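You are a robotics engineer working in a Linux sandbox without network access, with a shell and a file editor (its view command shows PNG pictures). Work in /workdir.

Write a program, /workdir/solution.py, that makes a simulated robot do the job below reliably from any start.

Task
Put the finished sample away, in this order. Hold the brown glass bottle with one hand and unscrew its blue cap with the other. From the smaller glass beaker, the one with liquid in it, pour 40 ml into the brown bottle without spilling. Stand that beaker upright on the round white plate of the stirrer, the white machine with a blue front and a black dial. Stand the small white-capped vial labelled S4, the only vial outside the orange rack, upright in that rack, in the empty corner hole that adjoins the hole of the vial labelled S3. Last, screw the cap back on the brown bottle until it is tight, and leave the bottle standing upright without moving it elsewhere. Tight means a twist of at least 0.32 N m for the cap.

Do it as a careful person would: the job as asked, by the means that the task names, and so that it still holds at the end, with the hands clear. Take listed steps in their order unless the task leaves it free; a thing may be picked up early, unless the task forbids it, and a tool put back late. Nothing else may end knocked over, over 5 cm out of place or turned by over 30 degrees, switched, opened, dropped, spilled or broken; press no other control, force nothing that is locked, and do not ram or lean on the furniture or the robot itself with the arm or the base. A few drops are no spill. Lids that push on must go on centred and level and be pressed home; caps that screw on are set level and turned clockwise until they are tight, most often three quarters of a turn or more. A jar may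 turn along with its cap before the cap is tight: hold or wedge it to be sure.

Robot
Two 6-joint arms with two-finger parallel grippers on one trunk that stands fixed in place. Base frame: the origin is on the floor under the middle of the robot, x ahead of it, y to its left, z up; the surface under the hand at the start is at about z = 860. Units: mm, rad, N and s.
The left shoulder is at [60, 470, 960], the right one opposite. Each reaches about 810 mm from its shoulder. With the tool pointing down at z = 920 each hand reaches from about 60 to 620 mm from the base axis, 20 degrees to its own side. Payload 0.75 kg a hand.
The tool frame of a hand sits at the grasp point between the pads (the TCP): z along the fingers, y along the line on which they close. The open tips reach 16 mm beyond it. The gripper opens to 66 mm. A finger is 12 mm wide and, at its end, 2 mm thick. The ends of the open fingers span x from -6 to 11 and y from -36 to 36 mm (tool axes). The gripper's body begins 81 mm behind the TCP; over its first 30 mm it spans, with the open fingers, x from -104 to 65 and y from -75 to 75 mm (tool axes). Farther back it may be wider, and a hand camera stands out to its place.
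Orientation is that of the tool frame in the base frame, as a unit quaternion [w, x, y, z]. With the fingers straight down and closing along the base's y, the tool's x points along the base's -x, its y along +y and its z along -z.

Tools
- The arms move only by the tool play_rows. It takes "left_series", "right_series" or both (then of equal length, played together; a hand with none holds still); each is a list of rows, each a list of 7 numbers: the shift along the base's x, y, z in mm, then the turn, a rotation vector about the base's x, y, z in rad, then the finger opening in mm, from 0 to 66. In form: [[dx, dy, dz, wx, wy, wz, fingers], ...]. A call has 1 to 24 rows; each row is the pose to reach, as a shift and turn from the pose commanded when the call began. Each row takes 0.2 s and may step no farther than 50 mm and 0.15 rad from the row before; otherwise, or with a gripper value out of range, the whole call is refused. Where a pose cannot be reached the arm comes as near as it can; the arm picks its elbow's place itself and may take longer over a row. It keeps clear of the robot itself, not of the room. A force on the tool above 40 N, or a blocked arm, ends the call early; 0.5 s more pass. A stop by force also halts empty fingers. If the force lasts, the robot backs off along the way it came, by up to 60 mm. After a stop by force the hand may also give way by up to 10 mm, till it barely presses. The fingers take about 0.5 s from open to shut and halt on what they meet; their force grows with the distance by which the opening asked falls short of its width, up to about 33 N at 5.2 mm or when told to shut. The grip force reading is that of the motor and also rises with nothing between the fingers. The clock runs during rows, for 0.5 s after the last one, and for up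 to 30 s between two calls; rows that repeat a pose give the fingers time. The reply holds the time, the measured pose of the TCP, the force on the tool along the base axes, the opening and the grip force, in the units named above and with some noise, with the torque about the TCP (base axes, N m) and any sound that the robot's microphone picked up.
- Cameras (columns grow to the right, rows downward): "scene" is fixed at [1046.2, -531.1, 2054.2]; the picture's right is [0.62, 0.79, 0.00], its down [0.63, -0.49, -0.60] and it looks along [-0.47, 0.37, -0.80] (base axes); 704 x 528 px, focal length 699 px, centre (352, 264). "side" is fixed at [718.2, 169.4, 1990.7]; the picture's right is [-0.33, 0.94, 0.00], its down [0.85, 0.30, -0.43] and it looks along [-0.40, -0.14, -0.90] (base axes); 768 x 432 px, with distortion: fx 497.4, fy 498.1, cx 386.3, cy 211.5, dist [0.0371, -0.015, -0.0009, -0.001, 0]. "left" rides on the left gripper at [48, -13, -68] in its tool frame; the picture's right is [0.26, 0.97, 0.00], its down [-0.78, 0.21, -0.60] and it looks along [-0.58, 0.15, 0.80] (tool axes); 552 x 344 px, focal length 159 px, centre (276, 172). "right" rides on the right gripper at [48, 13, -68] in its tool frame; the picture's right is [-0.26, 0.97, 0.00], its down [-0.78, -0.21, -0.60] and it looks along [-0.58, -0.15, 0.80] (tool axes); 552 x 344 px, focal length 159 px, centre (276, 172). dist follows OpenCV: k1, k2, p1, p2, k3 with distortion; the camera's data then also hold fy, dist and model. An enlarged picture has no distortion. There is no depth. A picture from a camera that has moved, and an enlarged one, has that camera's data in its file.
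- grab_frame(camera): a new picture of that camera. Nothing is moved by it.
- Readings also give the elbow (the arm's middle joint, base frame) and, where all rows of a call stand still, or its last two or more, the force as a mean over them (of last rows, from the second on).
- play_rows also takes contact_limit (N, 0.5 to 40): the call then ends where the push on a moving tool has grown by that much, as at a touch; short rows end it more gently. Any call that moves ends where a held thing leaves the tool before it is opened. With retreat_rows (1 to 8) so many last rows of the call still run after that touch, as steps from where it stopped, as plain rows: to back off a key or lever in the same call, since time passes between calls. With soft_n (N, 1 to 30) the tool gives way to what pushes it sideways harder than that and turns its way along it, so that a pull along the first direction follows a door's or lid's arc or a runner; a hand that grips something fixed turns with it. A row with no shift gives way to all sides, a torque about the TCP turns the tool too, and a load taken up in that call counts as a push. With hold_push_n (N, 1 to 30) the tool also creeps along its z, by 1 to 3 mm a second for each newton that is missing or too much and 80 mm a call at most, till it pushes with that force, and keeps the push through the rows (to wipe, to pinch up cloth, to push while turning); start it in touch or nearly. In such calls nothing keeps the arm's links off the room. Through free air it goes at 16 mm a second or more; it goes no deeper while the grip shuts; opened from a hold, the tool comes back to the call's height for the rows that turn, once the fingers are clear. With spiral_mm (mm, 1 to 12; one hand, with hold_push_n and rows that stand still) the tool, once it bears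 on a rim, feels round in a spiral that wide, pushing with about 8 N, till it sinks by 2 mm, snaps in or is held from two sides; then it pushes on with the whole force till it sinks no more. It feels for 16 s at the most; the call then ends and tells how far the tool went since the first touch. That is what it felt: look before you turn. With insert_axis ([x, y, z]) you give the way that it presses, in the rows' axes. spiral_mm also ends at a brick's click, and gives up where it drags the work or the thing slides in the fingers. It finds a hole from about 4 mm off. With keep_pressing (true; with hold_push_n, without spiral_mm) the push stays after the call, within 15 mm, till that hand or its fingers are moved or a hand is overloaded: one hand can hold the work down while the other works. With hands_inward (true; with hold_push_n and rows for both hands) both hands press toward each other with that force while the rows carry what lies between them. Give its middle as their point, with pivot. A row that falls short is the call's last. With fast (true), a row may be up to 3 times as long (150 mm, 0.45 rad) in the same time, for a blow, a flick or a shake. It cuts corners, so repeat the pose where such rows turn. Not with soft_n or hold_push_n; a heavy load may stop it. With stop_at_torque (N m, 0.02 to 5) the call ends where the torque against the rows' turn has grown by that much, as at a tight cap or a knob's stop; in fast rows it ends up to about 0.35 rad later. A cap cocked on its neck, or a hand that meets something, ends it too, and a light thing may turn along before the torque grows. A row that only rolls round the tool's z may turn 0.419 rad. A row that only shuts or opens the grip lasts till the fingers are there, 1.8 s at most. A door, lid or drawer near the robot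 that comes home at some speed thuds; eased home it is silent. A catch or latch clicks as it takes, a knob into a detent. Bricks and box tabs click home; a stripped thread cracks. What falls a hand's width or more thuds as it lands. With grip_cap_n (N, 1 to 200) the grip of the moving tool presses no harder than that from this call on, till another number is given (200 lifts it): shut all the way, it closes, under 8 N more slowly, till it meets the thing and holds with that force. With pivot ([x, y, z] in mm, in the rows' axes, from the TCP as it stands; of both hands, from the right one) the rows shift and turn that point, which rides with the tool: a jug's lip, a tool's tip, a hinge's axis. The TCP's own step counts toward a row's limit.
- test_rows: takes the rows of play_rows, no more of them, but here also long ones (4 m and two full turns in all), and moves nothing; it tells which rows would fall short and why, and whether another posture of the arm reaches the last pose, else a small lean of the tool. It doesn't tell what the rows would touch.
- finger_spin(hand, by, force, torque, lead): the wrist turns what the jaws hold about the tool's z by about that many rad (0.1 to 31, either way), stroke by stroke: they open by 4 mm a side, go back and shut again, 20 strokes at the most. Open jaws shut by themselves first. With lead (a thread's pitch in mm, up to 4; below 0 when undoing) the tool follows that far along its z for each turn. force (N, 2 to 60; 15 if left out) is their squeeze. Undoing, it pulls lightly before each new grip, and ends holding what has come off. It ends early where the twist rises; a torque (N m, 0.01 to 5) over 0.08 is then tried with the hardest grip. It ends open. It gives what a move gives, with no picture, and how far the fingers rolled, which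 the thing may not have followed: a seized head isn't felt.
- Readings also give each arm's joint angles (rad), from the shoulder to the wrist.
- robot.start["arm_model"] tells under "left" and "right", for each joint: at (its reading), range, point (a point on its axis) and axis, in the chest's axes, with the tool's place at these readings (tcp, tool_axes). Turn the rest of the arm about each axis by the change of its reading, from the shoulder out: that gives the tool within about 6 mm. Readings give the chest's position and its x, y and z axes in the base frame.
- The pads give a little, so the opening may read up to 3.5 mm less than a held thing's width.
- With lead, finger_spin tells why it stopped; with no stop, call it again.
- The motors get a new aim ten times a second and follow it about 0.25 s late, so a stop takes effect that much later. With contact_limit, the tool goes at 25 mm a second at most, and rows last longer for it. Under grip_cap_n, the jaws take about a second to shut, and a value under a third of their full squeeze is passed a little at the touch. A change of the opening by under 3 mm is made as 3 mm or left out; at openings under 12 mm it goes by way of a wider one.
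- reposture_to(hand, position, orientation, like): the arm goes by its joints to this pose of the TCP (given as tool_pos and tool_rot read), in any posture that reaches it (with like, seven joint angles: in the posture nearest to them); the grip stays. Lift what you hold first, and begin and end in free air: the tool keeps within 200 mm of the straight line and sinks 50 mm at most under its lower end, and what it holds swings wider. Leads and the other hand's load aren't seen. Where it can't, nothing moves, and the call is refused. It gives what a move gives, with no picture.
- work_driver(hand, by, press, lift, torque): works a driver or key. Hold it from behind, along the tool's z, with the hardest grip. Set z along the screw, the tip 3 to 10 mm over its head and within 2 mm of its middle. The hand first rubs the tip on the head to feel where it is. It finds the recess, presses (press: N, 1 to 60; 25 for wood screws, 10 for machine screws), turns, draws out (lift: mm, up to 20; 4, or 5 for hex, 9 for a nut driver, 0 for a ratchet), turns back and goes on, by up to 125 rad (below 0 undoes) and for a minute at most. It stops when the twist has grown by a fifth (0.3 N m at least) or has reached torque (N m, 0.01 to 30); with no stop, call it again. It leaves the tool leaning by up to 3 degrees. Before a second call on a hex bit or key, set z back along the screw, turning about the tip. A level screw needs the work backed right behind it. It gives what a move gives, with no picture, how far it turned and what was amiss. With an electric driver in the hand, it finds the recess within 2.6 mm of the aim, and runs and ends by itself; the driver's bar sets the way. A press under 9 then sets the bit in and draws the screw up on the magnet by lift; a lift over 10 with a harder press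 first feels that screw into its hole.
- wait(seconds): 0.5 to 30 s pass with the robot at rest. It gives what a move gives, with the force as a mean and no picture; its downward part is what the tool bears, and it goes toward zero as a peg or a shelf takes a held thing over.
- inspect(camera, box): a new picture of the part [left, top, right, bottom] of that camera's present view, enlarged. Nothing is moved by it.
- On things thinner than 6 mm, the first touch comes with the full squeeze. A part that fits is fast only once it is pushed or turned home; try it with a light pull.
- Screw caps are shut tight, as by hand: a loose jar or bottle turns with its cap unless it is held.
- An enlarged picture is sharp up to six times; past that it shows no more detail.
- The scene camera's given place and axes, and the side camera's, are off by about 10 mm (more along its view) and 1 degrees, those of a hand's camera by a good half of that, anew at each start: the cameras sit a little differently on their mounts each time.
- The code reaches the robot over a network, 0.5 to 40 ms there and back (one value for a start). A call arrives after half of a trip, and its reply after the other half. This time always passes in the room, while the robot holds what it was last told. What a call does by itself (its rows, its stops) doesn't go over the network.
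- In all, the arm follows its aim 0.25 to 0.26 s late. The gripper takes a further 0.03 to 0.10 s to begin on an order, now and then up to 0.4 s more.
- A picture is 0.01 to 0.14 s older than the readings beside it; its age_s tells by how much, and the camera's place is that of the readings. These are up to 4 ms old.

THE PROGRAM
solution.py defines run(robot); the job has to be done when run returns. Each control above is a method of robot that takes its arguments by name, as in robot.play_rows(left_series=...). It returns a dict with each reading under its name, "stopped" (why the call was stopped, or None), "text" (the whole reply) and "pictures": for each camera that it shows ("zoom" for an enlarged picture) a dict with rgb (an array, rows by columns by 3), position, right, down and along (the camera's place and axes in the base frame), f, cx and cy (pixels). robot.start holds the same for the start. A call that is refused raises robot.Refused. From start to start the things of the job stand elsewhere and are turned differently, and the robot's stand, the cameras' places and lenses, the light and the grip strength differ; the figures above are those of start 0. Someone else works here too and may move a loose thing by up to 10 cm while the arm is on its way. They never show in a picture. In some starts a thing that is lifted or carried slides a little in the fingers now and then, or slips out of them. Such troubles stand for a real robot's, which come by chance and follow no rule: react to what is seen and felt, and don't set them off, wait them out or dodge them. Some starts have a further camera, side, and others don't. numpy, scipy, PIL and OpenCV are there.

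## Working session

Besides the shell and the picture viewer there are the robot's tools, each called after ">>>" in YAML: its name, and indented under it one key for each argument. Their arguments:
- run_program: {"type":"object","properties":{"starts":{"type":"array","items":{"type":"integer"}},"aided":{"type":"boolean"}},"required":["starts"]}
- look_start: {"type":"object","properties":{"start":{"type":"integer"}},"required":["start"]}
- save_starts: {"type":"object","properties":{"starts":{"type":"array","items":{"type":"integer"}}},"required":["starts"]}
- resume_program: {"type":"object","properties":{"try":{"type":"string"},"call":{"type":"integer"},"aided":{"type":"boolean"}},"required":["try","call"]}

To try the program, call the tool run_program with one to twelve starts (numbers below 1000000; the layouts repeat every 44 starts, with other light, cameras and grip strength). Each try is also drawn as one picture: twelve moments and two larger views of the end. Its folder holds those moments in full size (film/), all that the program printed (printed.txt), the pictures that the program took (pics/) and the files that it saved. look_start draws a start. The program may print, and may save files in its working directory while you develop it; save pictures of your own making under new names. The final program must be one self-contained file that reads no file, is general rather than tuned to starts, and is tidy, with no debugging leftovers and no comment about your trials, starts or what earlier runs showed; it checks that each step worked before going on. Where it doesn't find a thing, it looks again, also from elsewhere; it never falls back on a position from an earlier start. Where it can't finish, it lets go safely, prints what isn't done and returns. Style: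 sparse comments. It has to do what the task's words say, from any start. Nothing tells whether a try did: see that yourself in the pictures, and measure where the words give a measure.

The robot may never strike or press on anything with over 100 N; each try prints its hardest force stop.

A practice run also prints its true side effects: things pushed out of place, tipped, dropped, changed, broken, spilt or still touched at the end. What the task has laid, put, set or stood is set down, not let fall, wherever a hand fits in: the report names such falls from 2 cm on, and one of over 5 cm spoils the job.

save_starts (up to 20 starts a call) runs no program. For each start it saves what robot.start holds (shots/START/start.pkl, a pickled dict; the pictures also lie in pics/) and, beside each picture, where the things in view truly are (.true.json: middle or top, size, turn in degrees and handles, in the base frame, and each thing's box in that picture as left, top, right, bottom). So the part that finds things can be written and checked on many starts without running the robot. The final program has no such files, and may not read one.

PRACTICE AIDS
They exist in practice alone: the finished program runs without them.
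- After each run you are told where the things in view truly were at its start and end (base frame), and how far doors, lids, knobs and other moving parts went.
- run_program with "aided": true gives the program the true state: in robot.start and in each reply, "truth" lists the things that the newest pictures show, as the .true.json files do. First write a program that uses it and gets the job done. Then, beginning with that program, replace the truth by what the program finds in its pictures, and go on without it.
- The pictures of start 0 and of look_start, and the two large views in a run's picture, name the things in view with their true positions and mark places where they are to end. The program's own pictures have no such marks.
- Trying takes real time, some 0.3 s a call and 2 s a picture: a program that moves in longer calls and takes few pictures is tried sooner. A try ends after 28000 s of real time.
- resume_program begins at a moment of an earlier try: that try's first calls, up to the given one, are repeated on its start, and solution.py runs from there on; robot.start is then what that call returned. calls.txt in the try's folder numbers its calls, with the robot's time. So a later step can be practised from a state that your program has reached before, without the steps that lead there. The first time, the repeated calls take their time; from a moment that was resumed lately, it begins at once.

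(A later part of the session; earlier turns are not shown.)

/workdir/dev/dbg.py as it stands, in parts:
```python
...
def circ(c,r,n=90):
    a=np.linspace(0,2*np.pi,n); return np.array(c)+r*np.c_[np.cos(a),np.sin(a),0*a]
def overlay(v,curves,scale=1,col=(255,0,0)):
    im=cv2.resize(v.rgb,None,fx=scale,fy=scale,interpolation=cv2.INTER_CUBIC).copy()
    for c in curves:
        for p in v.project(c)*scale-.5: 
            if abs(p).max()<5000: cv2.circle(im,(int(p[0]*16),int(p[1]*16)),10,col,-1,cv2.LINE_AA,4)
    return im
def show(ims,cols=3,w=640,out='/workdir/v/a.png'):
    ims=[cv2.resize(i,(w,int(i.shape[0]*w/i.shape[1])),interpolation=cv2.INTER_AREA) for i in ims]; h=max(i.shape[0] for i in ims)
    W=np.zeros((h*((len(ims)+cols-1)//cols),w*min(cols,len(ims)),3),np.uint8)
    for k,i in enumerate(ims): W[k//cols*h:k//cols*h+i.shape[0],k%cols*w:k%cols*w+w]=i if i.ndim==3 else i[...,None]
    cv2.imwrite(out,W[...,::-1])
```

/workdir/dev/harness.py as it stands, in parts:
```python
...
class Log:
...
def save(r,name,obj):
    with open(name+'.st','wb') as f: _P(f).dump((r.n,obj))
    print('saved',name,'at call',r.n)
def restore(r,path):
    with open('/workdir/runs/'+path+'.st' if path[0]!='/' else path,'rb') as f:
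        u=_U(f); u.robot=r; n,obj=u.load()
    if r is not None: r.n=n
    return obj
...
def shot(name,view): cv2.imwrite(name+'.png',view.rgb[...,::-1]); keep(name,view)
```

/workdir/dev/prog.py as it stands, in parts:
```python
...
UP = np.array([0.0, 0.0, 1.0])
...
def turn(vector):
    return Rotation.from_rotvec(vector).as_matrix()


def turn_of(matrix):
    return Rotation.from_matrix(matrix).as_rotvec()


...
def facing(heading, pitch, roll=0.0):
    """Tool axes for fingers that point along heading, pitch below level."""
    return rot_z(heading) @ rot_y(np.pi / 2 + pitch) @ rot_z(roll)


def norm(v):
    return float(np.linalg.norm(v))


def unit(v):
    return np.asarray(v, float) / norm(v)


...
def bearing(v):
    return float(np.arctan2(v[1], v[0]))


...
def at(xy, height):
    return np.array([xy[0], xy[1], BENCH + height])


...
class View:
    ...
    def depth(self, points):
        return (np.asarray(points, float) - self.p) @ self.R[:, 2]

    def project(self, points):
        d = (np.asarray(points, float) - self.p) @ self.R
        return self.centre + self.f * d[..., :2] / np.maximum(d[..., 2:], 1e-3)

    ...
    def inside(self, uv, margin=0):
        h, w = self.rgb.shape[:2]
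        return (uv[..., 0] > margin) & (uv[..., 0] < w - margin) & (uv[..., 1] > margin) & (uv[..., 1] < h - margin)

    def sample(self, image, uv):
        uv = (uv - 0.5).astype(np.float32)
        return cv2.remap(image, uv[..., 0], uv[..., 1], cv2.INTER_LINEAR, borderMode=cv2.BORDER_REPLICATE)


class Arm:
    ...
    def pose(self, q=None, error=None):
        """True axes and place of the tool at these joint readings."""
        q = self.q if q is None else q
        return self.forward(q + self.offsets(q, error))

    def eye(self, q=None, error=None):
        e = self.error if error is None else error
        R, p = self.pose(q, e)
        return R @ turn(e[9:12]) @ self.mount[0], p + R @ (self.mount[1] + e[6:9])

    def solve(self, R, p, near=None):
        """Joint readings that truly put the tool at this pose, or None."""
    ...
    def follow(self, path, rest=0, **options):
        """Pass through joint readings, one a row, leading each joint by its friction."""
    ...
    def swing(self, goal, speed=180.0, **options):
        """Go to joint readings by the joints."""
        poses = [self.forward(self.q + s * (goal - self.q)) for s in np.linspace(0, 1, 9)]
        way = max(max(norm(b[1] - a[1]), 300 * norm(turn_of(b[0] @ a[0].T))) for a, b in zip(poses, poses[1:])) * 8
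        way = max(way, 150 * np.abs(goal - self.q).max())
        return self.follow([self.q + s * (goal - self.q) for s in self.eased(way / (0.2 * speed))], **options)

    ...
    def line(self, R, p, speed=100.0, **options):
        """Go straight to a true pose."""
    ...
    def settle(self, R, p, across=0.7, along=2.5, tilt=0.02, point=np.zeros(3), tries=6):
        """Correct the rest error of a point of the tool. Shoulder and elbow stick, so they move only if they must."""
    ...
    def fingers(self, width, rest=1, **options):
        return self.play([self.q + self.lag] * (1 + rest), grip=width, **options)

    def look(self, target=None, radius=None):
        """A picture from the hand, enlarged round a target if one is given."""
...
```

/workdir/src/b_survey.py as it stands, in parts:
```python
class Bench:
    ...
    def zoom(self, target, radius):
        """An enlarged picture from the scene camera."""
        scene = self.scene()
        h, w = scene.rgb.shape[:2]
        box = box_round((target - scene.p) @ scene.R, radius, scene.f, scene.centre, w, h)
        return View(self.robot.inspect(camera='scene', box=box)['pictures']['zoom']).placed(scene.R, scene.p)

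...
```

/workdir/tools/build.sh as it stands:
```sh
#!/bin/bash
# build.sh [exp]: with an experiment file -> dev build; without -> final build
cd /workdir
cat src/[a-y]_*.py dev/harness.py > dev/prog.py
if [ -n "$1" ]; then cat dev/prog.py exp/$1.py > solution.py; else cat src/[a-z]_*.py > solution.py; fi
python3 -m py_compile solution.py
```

View /workdir/v/a.png

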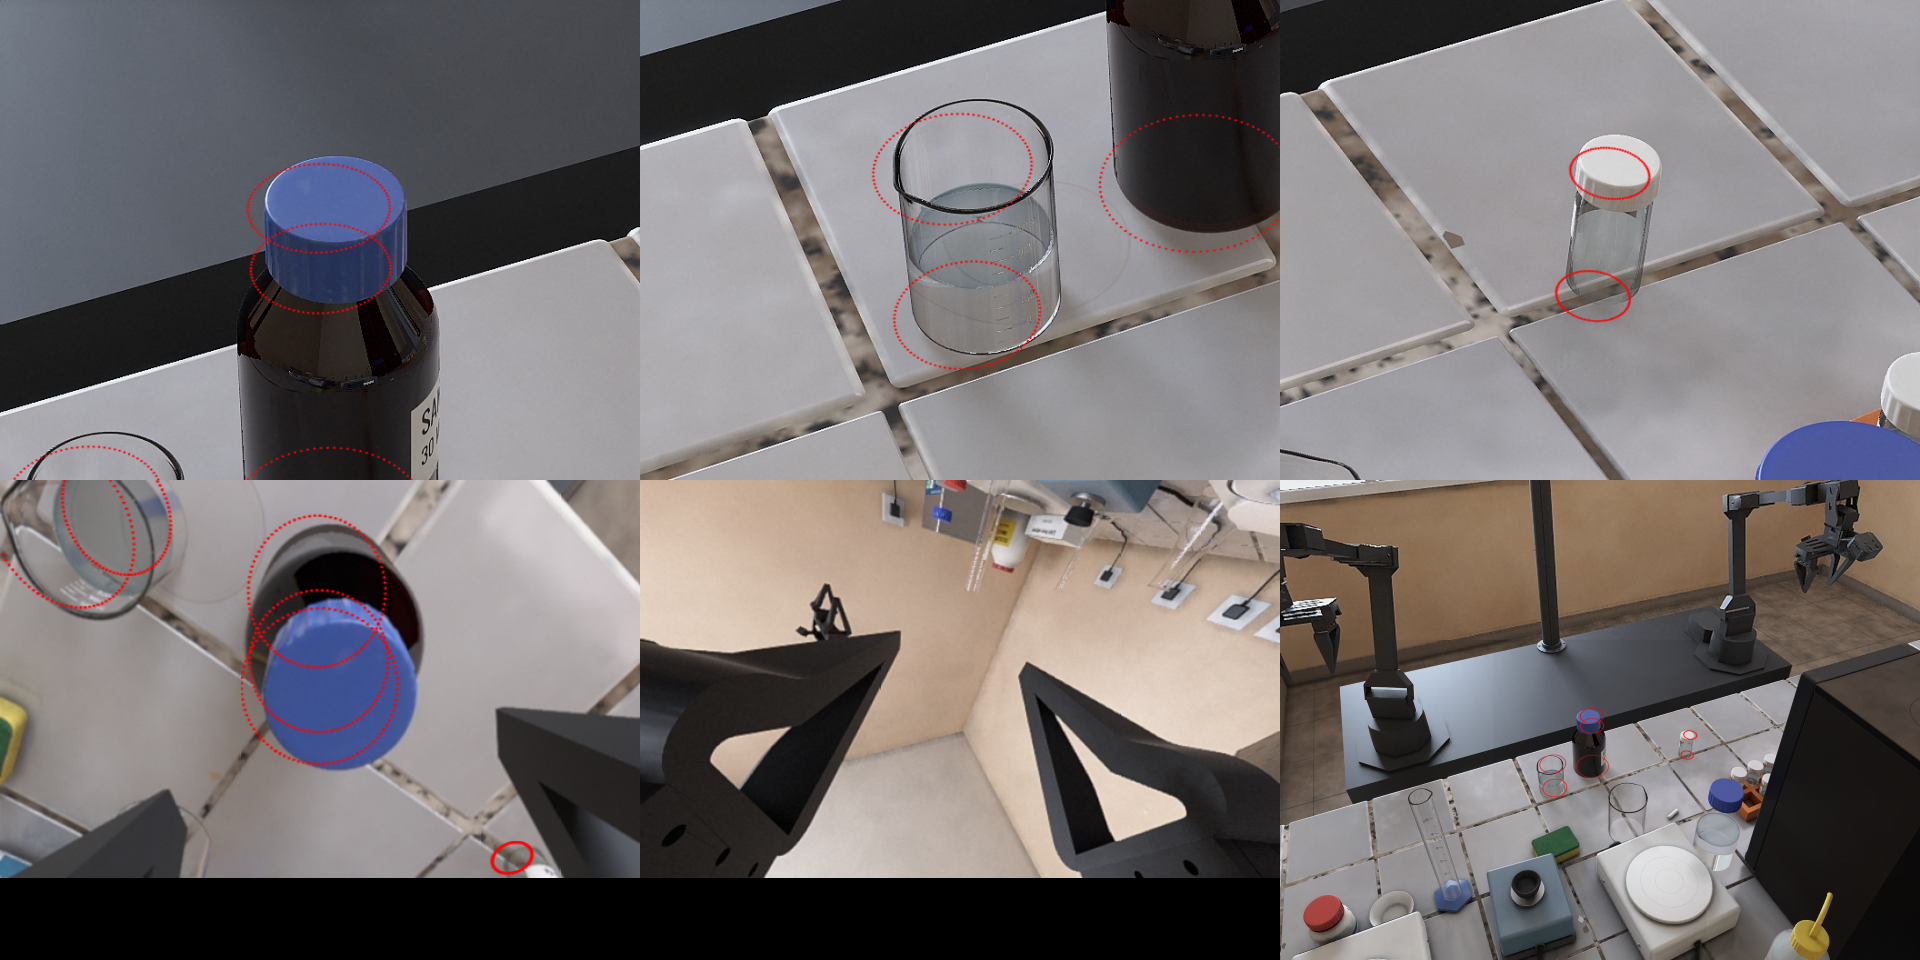

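```bash
cd /workdir/src; cat > c_fit.py <<'E'


def blueness(rgb):
    return rgb[..., 2].astype(np.float32) - rgb[..., 0]


def orangeness(rgb):
    return -blueness(rgb)


def brightness(rgb):
    return rgb.astype(np.float32).mean(2)


def darkness(rgb):
    return -brightness(rgb)


def ring(radius, z, n=72):
    a = np.arange(n) * 2 * np.pi / n
    return np.c_[radius * np.cos(a), radius * np.sin(a), np.full(n, float(z))]


def silhouette(*profile):
    """Shape for fit(): the outline of a convex body of revolution given as (radius, z) pairs."""
    cloud = np.vstack([ring(r, z) for r, z in profile])

    def outline(project):
        uv = project(cloud)
        hull = cv2.convexHull(uv.astype(np.float32), returnPoints=False).ravel()
        hull = np.r_[hull, hull[0]]
        way = np.r_[0, np.cumsum(np.linalg.norm(np.diff(uv[hull], axis=0), axis=1))]
        stops = np.linspace(0, way[-1], 90, endpoint=False)
        return np.column_stack([np.interp(stops, way, cloud[hull, k]) for k in range(3)])
    return outline


def loop(points):
    """Shape for fit(): a fixed closed curve."""
    return lambda project: points


def profiles(view, signal, uv, reach):
    """The signal across a closed curve, from inside out, at half-pixel steps; also the curve's normals."""
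    along = np.roll(uv, -1, 0) - np.roll(uv, 1, 0)
    out = along[:, ::-1] * [1, -1] / np.maximum(np.linalg.norm(along, axis=1, keepdims=True), 1e-6)
    out *= np.sign(((uv - uv.mean(0)) * out).sum())
    steps = np.arange(-int(2 * reach), int(2 * reach) + 1) / 2
    spots = uv[:, None] + steps[:, None] * out[:, None]
    return sum(view.sample(signal, spots + k * along[:, None] / 6) for k in (-1, 0, 1)) / 3, steps, out


def fit(views, parts, p, R=np.eye(3), spread=(10, 10, 0.01, 1e-5, 1e-5, 1e-5), reaches=(6, 3, 1.5)):
    """Fit a thing's pose to edges. parts: (shape, signal, least contrast, width of a line or 0 for a step).

    Gives its place, its axes and the share of each view's contour that was found."""
    p0, R0, spread, x = np.array(p, float), R, np.array(spread, float), np.zeros(6)
    signals = {(i, part[1]): part[1](view.rgb) for i, view in enumerate(views) for part in parts}

    def placed(y, points):
        return p0 + y[:3] + points @ (turn(y[3:]) @ R0).T

    for reach in reaches:
        found = []
        for i, view in enumerate(views):
            for shape, signal, contrast, width in parts:
                points = shape(lambda cloud: view.project(placed(x, cloud)))
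                uv = view.project(placed(x, points))
                scale = view.f / max(view.depth(placed(x, points)).mean(), 20)
                soft = max(1.0, 0.35 * scale * width if width else 0.1 * scale * reach)
                values, steps, out = profiles(view, signals[i, signal], uv, reach * scale + 6 * soft)
                values = cv2.GaussianBlur(values, (2 * int(6 * soft) + 1, 1), 2 * soft, borderType=cv2.BORDER_REPLICATE)
                gap = int(round((5 if width else 3) * soft))
                before, after = np.roll(values, gap, 1), np.roll(values, -gap, 1)
                score = values - 0.7 * np.maximum(before, after) - 0.3 * np.minimum(before, after) if width else before - after
                allowed = np.abs(steps) <= reach * scale + 0.5
                k = np.where(allowed, score * (1 - 0.3 * (steps / (reach * scale + 1)) ** 2), -1e3).argmax(1)
                rows = np.arange(len(k))
                a, b, c = (score[rows, k + d] for d in (-1, 0, 1))
                good = (b > contrast) & (b >= a) & (b >= c) & view.inside(uv, reach * scale + 2)
                offset = steps[k] + 0.25 * (a - c) / np.minimum(a + c - 2 * b, -1e-6)
                found.append((i, points[good], (uv + offset[:, None] * out)[good], out[good] / scale, len(good)))

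        def misses(y):
            return [((views[i].project(placed(y, points)) - uv) * out).sum(1) for i, points, uv, out, _ in found]

        x = least_squares(lambda y: np.r_[np.concatenate(misses(y)) * 4 / reach, y / spread], x, loss='cauchy', x_scale=spread).x
    share = np.zeros((2, len(views)))
    for m, (i, *_, n) in zip(misses(x), found):
        share[:, i] += (np.abs(m) < 0.5 * reaches[-1]).sum(), n
    return p0 + x[:3], turn(x[3:]) @ R0, share[0] / share[1]


CAP_RADIUS, CAP_HEIGHT, CAP_SEAT = 23.5, 26.0, 116.0
CAP = [(silhouette((CAP_RADIUS, 0), (CAP_RADIUS, CAP_HEIGHT - 1), (CAP_RADIUS - 1, CAP_HEIGHT)), blueness, 12, 0)]
E
cd ..; tools/build.sh e1; cd dev; python3 - <<'E'
from dbg import *
np.set_printoptions(precision=2)
d='008_start12/'
vs=[view(d+'cap'),view(d+'right_cap')]
for v in([vs[0]],[vs[1]],vs):
    print(fit(v,CAP,at((349,-109),116),reaches=(10,6,3,1.5))[::2])
p,R,s=fit(vs,CAP,at((349,-109),116),spread=(10,10,10,.1,.1,1e-5),reaches=(10,6,3,1.5)); print(p,turn_of(R),s)
v=view(d+'cap'); B=fit([v],CAP,at((349,-109),116),reaches=(10,6,3,1.5))[0]
# side profile of the bottle
e=unit(np.cross(UP,v.p-B)); 
X,Z=np.meshgrid(np.arange(-50,50,.15),np.arange(150,50,-.15))
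cs=[circ(at(B,142),23.5),circ(at(B,116),23.5),circ(at(B,90),35),circ(at(B,100),28)]
show([overlay(v,cs,2)],1,1100)
E
```

```text
(array([ 346.44, -102.11,  976.  ]), array([0.89]))
(array([ 347.14, -102.41,  976.  ]), array([0.83]))
(array([ 346.91, -102.33,  976.01]), array([0.92, 0.79]))
[ 346.93 -102.43  976.52] [ 0.  0. -0.] [0.92 0.91]
```

View /workdir/v/a.png

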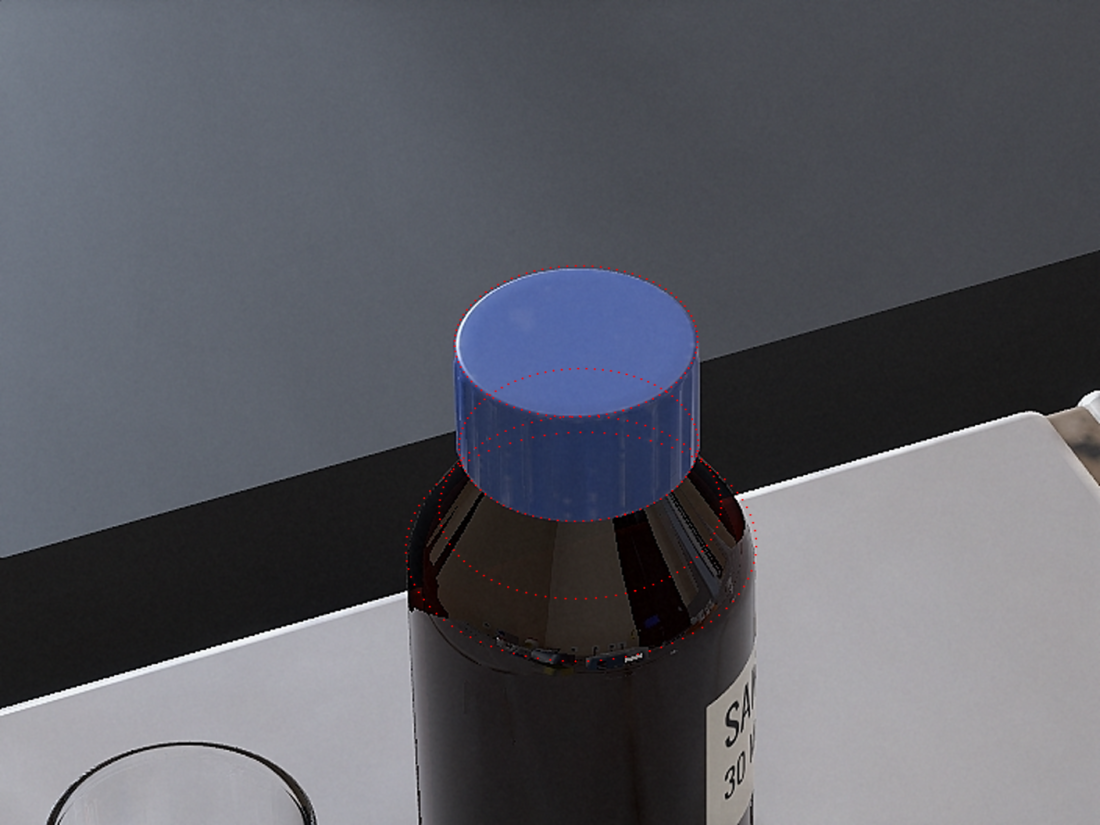

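```bash
cd /workdir; cat > exp/e2.py <<'E'
def tr(r,*names):
    r.grab_frame(camera='scene')
    return [(r.truth[n]['centre'],r.truth[n]['yaw'],r.truth[n]['tilt']) for n in names]
def run(robot):
    r=Log(robot); b,L,Rt=restore(r,'008_start12/cal')
    B=fit([b.zoom(at((349,-109),129),50)],CAP,at((349,-109),116),reaches=(10,6,3,1.5))[0]; print(B)
    R=facing(bearing(B-L.base),0.0); z=R[:,2]
    L.swing(L.solve(R,at(B,200)-80*z)); L.line(R,at(B,150)-80*z); L.settle(R,at(B,150)-80*z); shot('l0',L.look(at(B,110),45))
    L.line(R,at(B,105)-60*z); L.settle(R,at(B,105)-60*z); v=L.look(); shot('l1',v)
    print(fit([v],CAP,B,spread=(10,10,10,1e-5,1e-5,1e-5))[::2])
    save(r,'near',(b,L,Rt,B))
    for h in(110,107,104,101):
        L.line(R,at(B,h),speed=50); ok=L.settle(R,at(B,h)); p0=L.pose()[1]
        if h==110: shot('l2',L.look()); shot('s2',b.zoom(at(B,110),120))
        L.fingers(0,rest=6,grip_cap_n=200)
        print(h,ok,p0-at(B,0),'->',L.pose()[1]-at(B,0),L.width,L.reply['left_gripper_force'],L.reply['left_ft_force'],tr(r,'lab bottle'))
        if h in(110,104): shot('l3_%d'%h,L.look()); shot('s3_%d'%h,b.zoom(at(B,110),60))
        L.fingers(66,rest=3)
E
tools/build.sh e2; sed -i "s/print('saved',name,'at call',r.n)/print('saved',name,'at call',r.n)/" dev/harness.py; ls runs
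```

```text
004_start5
005_start0
006_start0
006_start12
007_start12
008_start12
```

>>> resume_program:
  try: "008_start12"
  call: 44
  aided: true

```text
start 12: the program ran to its end; ended at 130 s after 44 calls; force stops 0; side effects: none; picture: runs/009_start12/film.png
truly, at the start (base frame, mm): lab bottle middle [349.0, -109.0, 928.0], turned 161.0 degrees; small beaker middle [377.0, -206.0, 896.0], turned 101.0 degrees; stirrer plate top [700.0, -120.0, 930.0], turned -90.0 degrees; sample vial middle [400.0, 100.0, 888.0], turned -90.0 degrees; vial rack back third hole top [583.0, 134.0, 864.0], turned -87.0 degrees; measuring cylinder middle [540.0, -440.0, 985.0], turned -90.0 degrees; jar lid middle [535.0, -620.0, 929.0], turned -100.0 degrees; weighing dish middle [538.0, -535.0, 871.0], turned -90.0 degrees; fluorescence detector zero key middle [601.0, 641.0, 992.0], slid to -0.0 (shut 0.0, open 1.0); salt jar middle [535.0, -620.0, 896.0], turned -100.0 degrees; glass syringe middle [537.0, 374.0, 865.0], turned 86.0 degrees; cap middle [349.0, -109.0, 989.0], turned 161.0 degrees; fluorescence detector read key middle [601.0, 641.0, 961.0], slid to -0.0 (shut 0.0, open 1.0); cell lid middle [694.0, 511.0, 1059.0], turned to -0.0 degrees (shut 0.0, open 120.0); bottle cap middle [560.0, -735.0, 983.0], turned -80.0 degrees; mixer cup middle [630.0, -330.0, 951.0], slid to -0.0 (shut 0.0, open 4.0)
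truly, at the end (base frame, mm): lab bottle middle [348.0, -109.0, 928.0], turned 161.0 degrees; small beaker middle [377.0, -206.0, 896.0], turned 101.0 degrees; stirrer plate top [700.0, -120.0, 930.0], turned -90.0 degrees; sample vial middle [400.0, 100.0, 888.0], turned -90.0 degrees; vial rack back third hole top [583.0, 134.0, 864.0], turned -87.0 degrees; cap middle [348.0, -109.0, 989.0], turned 161.0 degrees; medium beaker middle [535.0, -110.0, 907.0], turned -70.0 degrees; vial cap middle [400.0, 100.0, 914.0], turned -90.0 degrees; stir bar middle [538.0, -11.0, 864.0], turned -70.0 degrees; sponge middle [525.0, -250.0, 873.0]; stirrer dial middle [586.0, -159.0, 894.0], turned to 0.0 degrees (shut 0.0, open 180.0); vial cap middle [541.0, 132.0, 918.0], turned -84.0 degrees; sample vial middle [541.0, 132.0, 892.0], turned -84.0 degrees; pure water bottle middle [650.0, 5.0, 946.0], turned -90.0 degrees; bottle cap middle [650.0, 5.0, 1023.0], turned -90.0 degrees; vial cap middle [539.0, 174.0, 918.0], turned -92.0 degrees
truly, parts that move: fluorescence detector zero key slides from 0 (shut) to 1 (open) mm: -0 at the start, -0 to -0 on the way, -0 at the end; fluorescence detector read key slides from 0 (shut) to 1 (open) mm: -0 at the start, -0 to -0 on the way, -0 at the end; cell lid turns from 0 (shut) to 120 (open) degrees: -0 at the start, -0 to -0 on the way, -0 at the end; mixer cup slides from 0 (shut) to 4 (open) mm: -0 at the start, -0 to -0 on the way, -0 at the end; fluorescence detector ok key slides from 0 (shut) to 1 (open) mm: -0 at the start, -0 to -0 on the way, -0 at the end; syringe plunger slides from 0 (shut) to 60 (open) mm: -0 at the start, -0 to -0 on the way, -0 at the end; stirrer dial turns from 0 (shut) to 180 (open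) degrees: 0 at the start, 0 to 0 on the way, 0 at the end
[ 346.4 -102.1  976. ]
(array([ 348.1, -103.3,  975.6]), array([0.6]))
saved near at call 56
110 True [  0.4  -0.9 110.4] -> [  1.3  -1.  111. ] 49.6 31.2 [-4.9, 5.8, 3.5] [([349.0, -109.0, 928.0], 160.0, 0)]
107 True [  0.7  -1.  107.5] -> [  0.8  -1.1 108.5] 52.1 32.3 [-1.9, 6.5, 2.9] [([348.0, -110.0, 928.0], 161.0, 0)]
104 True [  0.    0.8 104.1] -> [  0.2   1.  104.2] 56.9 33.0 [0.4, -2.2, 1.0] [([349.0, -109.0, 928.0], 161.0, 0)]
101 True [  0.3  -0.2 101. ] -> [  0.3  -0.2 101. ] 60.2 33.3 [0.5, -3.0, 1.5] [([348.0, -109.0, 928.0], 161.0, 0)]
```

```bash
cd /workdir/dev; python3 - <<'E'
from dbg import *
d='009_start12/'
show([view(d+n).rgb for n in('l0','l1','l3_110','s2','s3_110','s3_104')])
E
```

```text
(no output)
```

View /workdir/v/a.png

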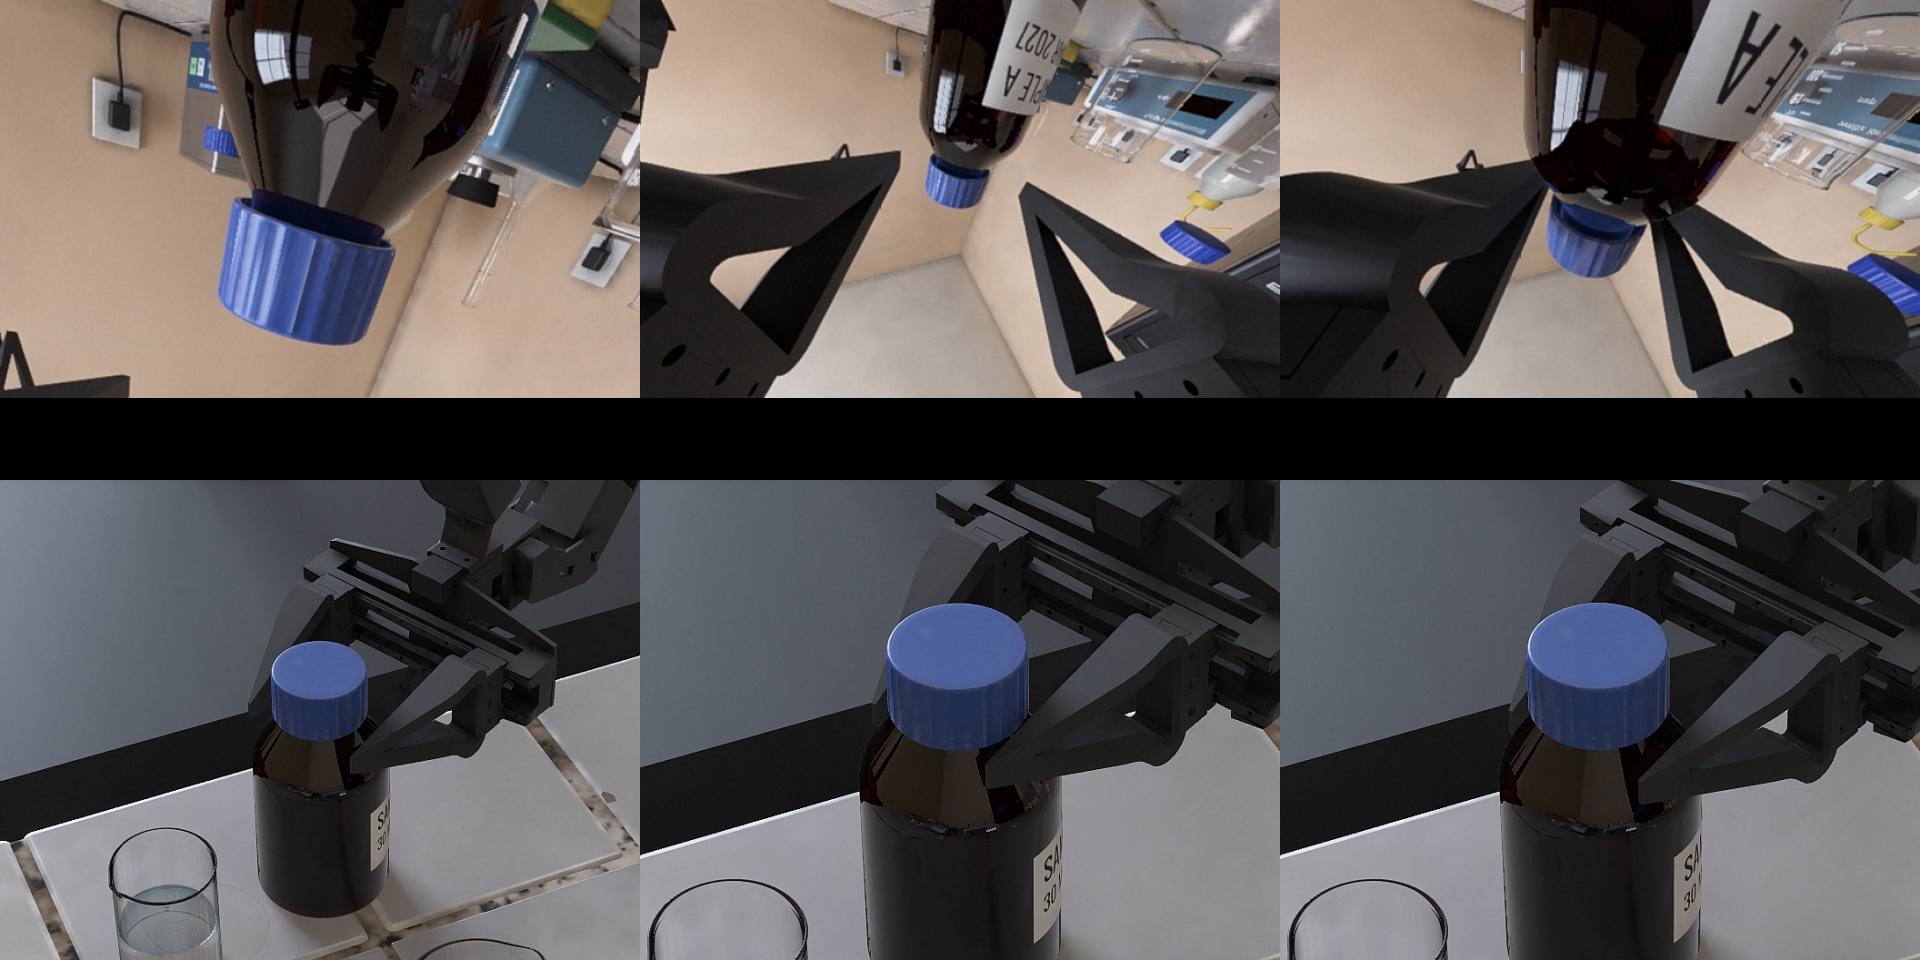

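```bash
cd /workdir; cat >> dev/harness.py <<'E'
def tr(r,*names):
    r.grab_frame(camera='scene')
    return ' '.join('%s %s y%d t%d'%(n[:6],[int(x) for x in r.truth[n]['centre']],r.truth[n]['yaw'],r.truth[n]['tilt']) for n in names)
def ft(a): return np.r_[a.reply[a.side+'_ft_force']],'T%+.2f'%a.reply[a.side+'_ft_torque'][2]
def extra(o): return [l for l in o['text'].split('\n') if not l.startswith(('left_','right_','chest','t:')) and 'joints allow' not in l]
E
cat > exp/e3.py <<'E'
def run(robot):
    r=Log(robot); b,L,Rt,B=restore(r,'009_start12/near')
    R=facing(bearing(B-L.base),0.0); z=R[:,2]; P=at(B,103)-4*z
    L.line(R,P,speed=50); L.settle(R,P); L.fingers(0,rest=5)
    R=facing(bearing(B-Rt.base),np.pi/2,2.8)
    Rt.swing(Rt.solve(R,at(B,230))); Rt.line(R,at(B,180)); Rt.settle(R,at(B,180))
    v=Rt.look(at(B,130),45); B2=fit([v],CAP,B)[0]; print(B,B2); shot('r0',v); B=B2
    Rt.line(R,at(B,135),speed=50); print(Rt.settle(R,at(B,135))); shot('r1',Rt.look())
    save(r,'oncap',(b,L,Rt,B))
    for stroke in range(3):
        Rt.fingers(0,rest=5); print('grip',Rt.width,Rt.pose()[1]-at(B,0),*ft(Rt),tr(r,'cap','lab bottle'))
        if stroke==0: shot('s0',b.zoom(at(B,150),160))
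        for k in range(5):
            q=Rt.q.copy(); n=2 if stroke==0 and k<2 else 4
            s=Rt.follow([q+[0,0,0,0,0,-.15*(i+1)] for i in range(n)])
            print(stroke,'%.2f'%Rt.q[5],s,Rt.pose()[1]-at(B,0),*ft(Rt),'L',*ft(L),tr(r,'cap','lab bottle'),extra(Rt.reply))
        Rt.fingers(60,rest=3); print(tr(r,'cap'),fit([b.zoom(at(B,129),40)],CAP,B,spread=(.01,.01,10,1e-5,1e-5,1e-5))[::2])
        q=Rt.q.copy(); q[5]=2.8; Rt.swing(q); Rt.settle(R,at(B,135))
    save(r,'loose',(b,L,Rt,B))
E
tools/build.sh e3
```

```text
(no output)
```

>>> resume_program:
  try: "009_start12"
  call: 56
  aided: true

```text
start 12: the program ran to its end; ended at 194 s after 78 calls; force stops 0; side effects: reagent is still touched; picture: runs/010_start12/film.png
truly, at the start (base frame, mm): lab bottle middle [349.0, -109.0, 928.0], turned 161.0 degrees; small beaker middle [377.0, -206.0, 896.0], turned 101.0 degrees; stirrer plate top [700.0, -120.0, 930.0], turned -90.0 degrees; sample vial middle [400.0, 100.0, 888.0], turned -90.0 degrees; vial rack back third hole top [583.0, 134.0, 864.0], turned -87.0 degrees; measuring cylinder middle [540.0, -440.0, 985.0], turned -90.0 degrees; jar lid middle [535.0, -620.0, 929.0], turned -100.0 degrees; weighing dish middle [538.0, -535.0, 871.0], turned -90.0 degrees; fluorescence detector zero key middle [601.0, 641.0, 992.0], slid to -0.0 (shut 0.0, open 1.0); salt jar middle [535.0, -620.0, 896.0], turned -100.0 degrees; glass syringe middle [537.0, 374.0, 865.0], turned 86.0 degrees; cap middle [349.0, -109.0, 989.0], turned 161.0 degrees; fluorescence detector read key middle [601.0, 641.0, 961.0], slid to -0.0 (shut 0.0, open 1.0); cell lid middle [694.0, 511.0, 1059.0], turned to -0.0 degrees (shut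 0.0, open 120.0); bottle cap middle [560.0, -735.0, 983.0], turned -80.0 degrees; mixer cup middle [630.0, -330.0, 951.0], slid to -0.0 (shut 0.0, open 4.0)
truly, at the end (base frame, mm): lab bottle middle [347.0, -111.0, 928.0], turned 162.0 degrees; small beaker middle [377.0, -206.0, 896.0], turned 101.0 degrees; stirrer plate top [700.0, -120.0, 930.0], turned -90.0 degrees; sample vial middle [400.0, 100.0, 888.0], turned -90.0 degrees; vial rack back third hole top [583.0, 134.0, 864.0], turned -87.0 degrees; cap middle [347.0, -111.0, 993.0], turned -75.0 degrees; medium beaker middle [535.0, -110.0, 907.0], turned -70.0 degrees; vial cap middle [400.0, 100.0, 914.0], turned -90.0 degrees; stir bar middle [538.0, -11.0, 864.0], turned -70.0 degrees; sponge middle [525.0, -250.0, 873.0]; stirrer dial middle [586.0, -159.0, 894.0], turned to 0.0 degrees (shut 0.0, open 180.0); vial cap middle [541.0, 132.0, 918.0], turned -84.0 degrees; sample vial middle [541.0, 132.0, 892.0], turned -84.0 degrees; bottle cap middle [650.0, 5.0, 1023.0], turned -90.0 degrees; pure water bottle middle [650.0, 5.0, 946.0], turned -90.0 degrees; vial cap middle [539.0, 174.0, 918.0], turned -92.0 degrees
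truly, parts that move: fluorescence detector zero key slides from 0 (shut) to 1 (open) mm: -0 at the start, -0 to -0 on the way, -0 at the end; fluorescence detector read key slides from 0 (shut) to 1 (open) mm: -0 at the start, -0 to -0 on the way, -0 at the end; cell lid turns from 0 (shut) to 120 (open) degrees: -0 at the start, -0 to -0 on the way, -0 at the end; mixer cup slides from 0 (shut) to 4 (open) mm: -0 at the start, -0 to -0 on the way, -0 at the end; syringe plunger slides from 0 (shut) to 60 (open) mm: -0 at the start, -0 to -0 on the way, -0 at the end; stirrer dial turns from 0 (shut) to 180 (open) degrees: 0 at the start, 0 to 0 on the way, 0 at the end
1.7 13.   7.4] T-0.12 L [-2.1  1.9  2.3] T+0.06 cap [349, -110, 989] y-166 t0 lab bo [349, -110, 928] y163 t0 []
0 1.63 None [ -0.9  -0.3 136.2] [7.  7.5 2.6] T-0.09 L [-2.1  1.9  2.3] T+0.06 cap [348, -110, 989] y-131 t0 lab bo [349, -110, 928] y163 t0 []
0 1.02 None [ -1.2  -1.  136.5] [-1.9 -4.3 -0.1] T-0.08 L [-2.1  1.9  2.3] T+0.06 cap [348, -110, 990] y-97 t0 lab bo [348, -110, 928] y163 t0 []
0 0.42 None [ -1.1  -1.4 137. ] [-1.4 -3.2  0. ] T-0.08 L [-2.1  1.9  2.3] T+0.06 cap [348, -111, 990] y-62 t0 lab bo [349, -110, 928] y163 t0 []
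cap [349, -110, 990] y-62 t0 (array([ 347.5, -103. ,  978.3]), array([0.5]))
grip 44.5 [  0.7   0.6 136.2] [-4.3 -6.6  1.3] T-0.05 cap [349, -110, 990] y-62 t0 lab bo [349, -110, 928] y163 t0
1 2.22 None [  1.    0.8 136.7] [-2.  -3.9  4.7] T-0.07 L [-2.1  1.9  2.3] T+0.06 cap [350, -110, 991] y-28 t0 lab bo [350, -110, 928] y163 t0 []
1 1.62 None [  1.3   0.8 137.2] [-4.2 -9.   1.5] T-0.10 L [-2.1  1.9  2.3] T+0.06 cap [351, -109, 991] y7 t1 lab bo [350, -110, 928] y163 t1 []
1 1.01 None [  1.5   0.7 137.7] [-4.9 -7.5  3.1] T-0.08 L [-2.1  1.9  2.3] T+0.06 cap [351, -109, 992] y41 t1 lab bo [350, -110, 928] y163 t1 []
1 0.41 None [  2.    0.2 138. ] [-1.9 -5.2  2.6] T-0.09 L [-2.1  1.9  2.3] T+0.06 cap [351, -109, 992] y76 t1 lab bo [350, -109, 928] y163 t1 []
1 -0.18 None [  2.5  -0.  138.4] [-0.5 -3.7  7.6] T-0.10 L [-2.1  1.9  2.3] T+0.06 cap [351, -109, 992] y110 t1 lab bo [350, -109, 928] y163 t1 []
cap [350, -110, 992] y110 t0 (array([ 347.5, -103. ,  979.9]), array([0.4]))
grip 45.1 [  0.7  -1.  134.9] [9.2 9.  3.1] T-0.06 cap [350, -110, 992] y110 t0 lab bo [350, -110, 928] y163 t0
2 2.22 None [  0.5  -1.3 135.2] [-2.4 -3.5 -2.2] T-0.04 L [-2.1  1.9  2.3] T+0.06 cap [349, -110, 992] y144 t0 lab bo [349, -110, 928] y163 t0 []
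2 1.62 None [  0.3  -1.2 135.4] [ -5.  -10.1  -4.9] T-0.06 L [-2.1  1.9  2.3] T+0.06 cap [348, -110, 993] y178 t0 lab bo [348, -110, 928] y163 t0 []
2 1.02 None [ -0.4  -1.3 136.1] [ -7.9 -11.9  -6. ] T-0.07 L [-2.1  1.9  2.3] T+0.06 cap [347, -111, 993] y-147 t0 lab bo [347, -111, 928] y163 t0 []
2 0.42 None [ -1.5  -1.4 138.2] [ -8.2 -10.4  -7.6] T-0.01 L [-2.1  1.9  2.3] T+0.06 cap [346, -112, 996] y-113 t0 lab bo [347, -111, 928] y162 t0 []
2 -0.18 None [ -1.8  -1.6 138.8] [-6.9 -9.8 -6.3] T+0.00 L [-2.1  1.9  2.3] T+0.06 cap [346, -112, 996] y-78 t1 lab bo [347, -111, 928] y162 t0 []
cap [347, -111, 993] y-75 t0 (array([ 347.5, -103. ,  983.8]), array([0.1]))
saved loose at call 134
```

```bash
cd /workdir/dev; head -8 ../runs/010_start12/printed.txt; cat ../runs/010_start12/calls.txt | sed -n '1p;$p'; python3 - <<'E'
from dbg import *
d='010_start12/'
show([view(d+n).rgb for n in('r0','r1','s0')])
E
```

```text
[ 346.4 -102.1  976. ] [ 347.5 -103.   976. ]
True
saved oncap at call 67
grip 45.8 [  0.4   0.4 135.3] [12.6 13.7  5.2] T+0.06 cap [349, -110, 989] y161 t0 lab bo [349, -110, 928] y161 t0
0 2.56 None [  0.4   0.2 135.5] [ 4.2  3.4 -1.1] T-0.49 L [-2.1  1.9  2.3] T+0.06 cap [349, -110, 989] y175 t0 lab bo [349, -110, 928] y163 t0 []
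0 2.23 None [  0.1   0.3 135.7] [11.7 13.   7.4] T-0.12 L [-2.1  1.9  2.3] T+0.06 cap [349, -110, 989] y-166 t0 lab bo [349, -110, 928] y163 t0 []
0 1.63 None [ -0.9  -0.3 136.2] [7.  7.5 2.6] T-0.09 L [-2.1  1.9  2.3] T+0.06 cap [348, -110, 989] y-131 t0 lab bo [349, -110, 928] y163 t0 []
0 1.02 None [ -1.2  -1.  136.5] [-1.9 -4.3 -0.1] T-0.08 L [-2.1  1.9  2.3] T+0.06 cap [348, -110, 990] y-97 t0 lab bo [348, -110, 928] y163 t0 []
1 1.8 s play_rows
134 193.6 s play_rows
```

View /workdir/v/a.png

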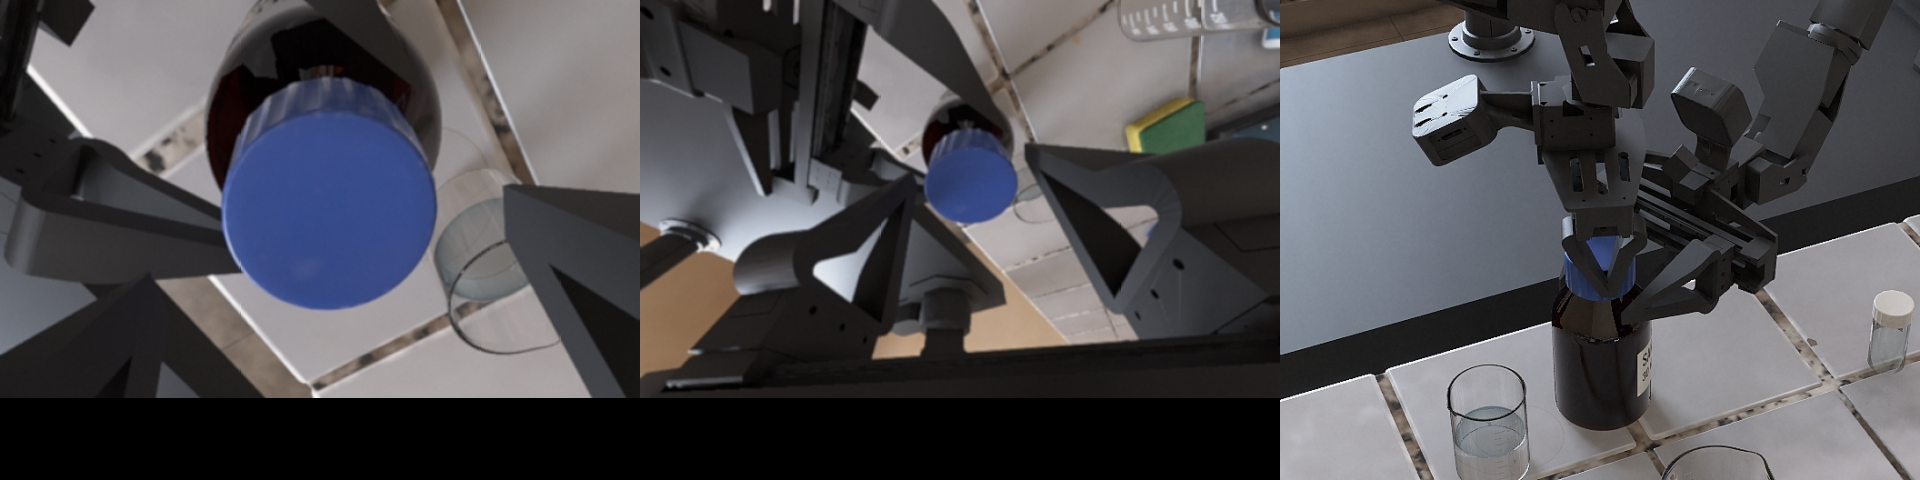

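```bash
cd /workdir; cat > exp/e4.py <<'E'
def run(robot):
    r=Log(robot); b,L,Rt,B=restore(r,'010_start12/loose')
    B=B+[-1,-1,0]
    R=facing(bearing(B-Rt.base),np.pi/2,2.8)
    Rt.line(R,at(B,139),speed=30); Rt.settle(R,at(B,139))
    Rt.fingers(0,rest=5); print(Rt.width,tr(r,'cap','lab bottle'))
    print(Rt.line(R,at(B,185),speed=40),tr(r,'cap','lab bottle'),Rt.pose()[1]-at(B,0))
    shot('n0',b.zoom(at(B,135),45)); shot('n1',L.look(at(B,135),40)); shot('n2',Rt.look(at(B,160),40))
    R=facing(bearing(B-Rt.base),np.pi/2,0.0)
    Rt.swing(Rt.solve(R,at(B,185))); Rt.settle(R,at(B,170))
    save(r,'above',(b,L,Rt,B))
    for h in(160,150,142,136,132):
        s=Rt.line(R,at(B,h),speed=25); print(h,s,Rt.pose()[1]-at(B,0),*ft(Rt),tr(r,'cap','lab bottle'))
    for stroke in range(3):
        for k in range(5):
            q=Rt.q.copy()
            s=Rt.follow([q+[0,0,0,0,0,.14*(i+1)] for i in range(4)],stop_at_torque=0.45)
            print(stroke,'%.2f'%Rt.q[5],s,Rt.pose()[1]-at(B,0),*ft(Rt),tr(r,'cap','lab bottle'),extra(Rt.reply))
            if s: return
        Rt.fingers(60,rest=3)
        q=Rt.q.copy(); q[5]=0; Rt.swing(q); Rt.settle(R,at(B,137)); Rt.fingers(0,rest=5)
E
tools/build.sh e4
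```

```text
(no output)
```

>>> resume_program:
  try: "010_start12"
  call: 134
  aided: true

```text
start 12: the program ran to its end; ended at 280 s after 77 calls; force stops 3, the hardest at 40 N; side effects: reagent was pushed out of place; reagent is still touched; reagent/cap is still touched; picture: runs/011_start12/film.png
truly, at the start (base frame, mm): lab bottle middle [349.0, -109.0, 928.0], turned 161.0 degrees; small beaker middle [377.0, -206.0, 896.0], turned 101.0 degrees; stirrer plate top [700.0, -120.0, 930.0], turned -90.0 degrees; sample vial middle [400.0, 100.0, 888.0], turned -90.0 degrees; vial rack back third hole top [583.0, 134.0, 864.0], turned -87.0 degrees; measuring cylinder middle [540.0, -440.0, 985.0], turned -90.0 degrees; jar lid middle [535.0, -620.0, 929.0], turned -100.0 degrees; weighing dish middle [538.0, -535.0, 871.0], turned -90.0 degrees; fluorescence detector zero key middle [601.0, 641.0, 992.0], slid to -0.0 (shut 0.0, open 1.0); salt jar middle [535.0, -620.0, 896.0], turned -100.0 degrees; glass syringe middle [537.0, 374.0, 865.0], turned 86.0 degrees; cap middle [349.0, -109.0, 989.0], turned 161.0 degrees; fluorescence detector read key middle [601.0, 641.0, 961.0], slid to -0.0 (shut 0.0, open 1.0); cell lid middle [694.0, 511.0, 1059.0], turned to -0.0 degrees (shut 0.0, open 120.0); bottle cap middle [560.0, -735.0, 983.0], turned -80.0 degrees; mixer cup middle [630.0, -330.0, 951.0], slid to -0.0 (shut 0.0, open 4.0)
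truly, at the end (base frame, mm): lab bottle middle [277.0, -141.0, 929.0], turned 153.0 degrees; small beaker middle [377.0, -206.0, 896.0], turned 101.0 degrees; stirrer plate top [700.0, -120.0, 930.0], turned -90.0 degrees; sample vial middle [400.0, 100.0, 888.0], turned -90.0 degrees; vial rack back third hole top [583.0, 134.0, 864.0], turned -87.0 degrees; cap middle [274.0, -142.0, 993.0], turned -101.0 degrees; medium beaker middle [535.0, -110.0, 907.0], turned -70.0 degrees; vial cap middle [400.0, 100.0, 914.0], turned -90.0 degrees; stir bar middle [538.0, -11.0, 864.0], turned -70.0 degrees; sponge middle [525.0, -250.0, 873.0]; stirrer dial middle [586.0, -159.0, 894.0], turned to 0.0 degrees (shut 0.0, open 180.0); vial cap middle [541.0, 132.0, 918.0], turned -84.0 degrees; bottle cap middle [650.0, 5.0, 1023.0], turned -90.0 degrees; sample vial middle [541.0, 132.0, 892.0], turned -84.0 degrees; pure water bottle middle [650.0, 5.0, 946.0], turned -90.0 degrees; vial cap middle [539.0, 174.0, 918.0], turned -92.0 degrees
truly, parts that move: fluorescence detector zero key slides from 0 (shut) to 1 (open) mm: -0 at the start, -0 to -0 on the way, -0 at the end; fluorescence detector read key slides from 0 (shut) to 1 (open) mm: -0 at the start, -0 to -0 on the way, -0 at the end; cell lid turns from 0 (shut) to 120 (open) degrees: -0 at the start, -0 to -0 on the way, -0 at the end; mixer cup slides from 0 (shut) to 4 (open) mm: -0 at the start, -0 to -0 on the way, -0 at the end; stirrer dial turns from 0 (shut) to 180 (open) degrees: 0 at the start, 0 to 0 on the way, 0 at the end
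.  142.5] [4.3 6.3 5. ] T-0.06 cap [347, -111, 997] y85 t0 lab bo [347, -111, 928] y163 t0
136 None [ -0.5  -0.2 138.6] [ 4.3  7.2 12.7] T-0.06 cap [347, -111, 993] y85 t0 lab bo [347, -111, 928] y163 t0
132 None [ -0.1  -0.1 138.7] [-0.9  0.  14.4] T-0.04 cap [348, -111, 993] y85 t0 lab bo [348, -111, 928] y163 t0
0 0.57 None [  0.2  -0.3 138.3] [ 4.2  8.1 20. ] T+0.04 cap [348, -111, 993] y54 t0 lab bo [348, -111, 928] y162 t0 []
0 1.13 None [  0.3  -0.3 137.8] [ 3.2  6.9 18.3] T+0.02 cap [348, -111, 993] y22 t0 lab bo [348, -111, 928] y162 t0 []
0 1.68 None [  0.3  -0.5 137.5] [ 5.6 10.2 20.5] T+0.01 cap [348, -111, 992] y-10 t0 lab bo [348, -111, 928] y162 t0 []
0 2.24 None [  0.6  -0.2 136.9] [ 4.3  7.7 16.3] T+0.03 cap [348, -111, 992] y-42 t0 lab bo [348, -110, 928] y162 t0 []
0 2.80 None [  1.2  -0.1 136.6] [ 4.4  5.8 15.9] T+0.05 cap [349, -110, 992] y-74 t1 lab bo [348, -110, 928] y162 t0 []
1 0.59 None [ -8.8   8.8 136.9] [9.1 5.9 5.2] T+0.05 cap [298, -132, 993] y-80 t4 lab bo [302, -131, 930] y156 t4 ['stops so far: 2, the hardest at 40 N']
1 1.16 None [ -8.3   9.3 135.6] [5.2 0.  0.9] T+0.06 cap [298, -132, 993] y-80 t4 lab bo [302, -131, 930] y156 t4 ['stops so far: 2, the hardest at 40 N']
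1 1.72 None [ -8.    9.5 135.1] [10.2  7.5  4.4] T+0.02 cap [298, -132, 993] y-80 t4 lab bo [302, -131, 930] y156 t4 ['stops so far: 2, the hardest at 40 N']
1 2.29 None [ -9.4  10.4 132.8] [14.2 12.7  7.1] T-0.03 cap [299, -131, 993] y-80 t3 lab bo [303, -130, 929] y157 t3 ['stops so far: 2, the hardest at 40 N']
1 2.84 None [-12.   11.7 131.3] [ 1.6  0.5 -2.8] T+0.07 cap [299, -131, 993] y-80 t3 lab bo [303, -130, 929] y156 t3 ['stops so far: 2, the hardest at 40 N']
2 0.57 None [  1.4   0.2 138.8] [-3.5 -4.1 -1.7] T+0.02 cap [273, -142, 993] y-101 t3 lab bo [276, -141, 929] y153 t3 ['stops so far: 3, the hardest at 40 N']
2 1.13 None [  1.3  -0.2 138.8] [-3.1 -4.1 -2.6] T+0.03 cap [273, -142, 993] y-101 t3 lab bo [276, -141, 929] y153 t3 ['stops so far: 3, the hardest at 40 N']
2 1.70 None [  1.6  -0.6 139.2] [ -7.9 -10.3  -5.6] T+0.04 cap [273, -142, 993] y-101 t3 lab bo [276, -141, 929] y153 t3 ['stops so far: 3, the hardest at 40 N']
2 2.26 None [  1.8  -0.4 139.3] [ -6.3 -10.7  -4.9] T+0.03 cap [273, -142, 993] y-101 t3 lab bo [276, -141, 929] y153 t3 ['stops so far: 3, the hardest at 40 N']
2 2.83 None [  1.5  -0.  139.6] [-4.7 -6.9 -3. ] T+0.03 cap [273, -142, 993] y-101 t3 lab bo [276, -141, 929] y153 t3 ['stops so far: 3, the hardest at 40 N']
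```

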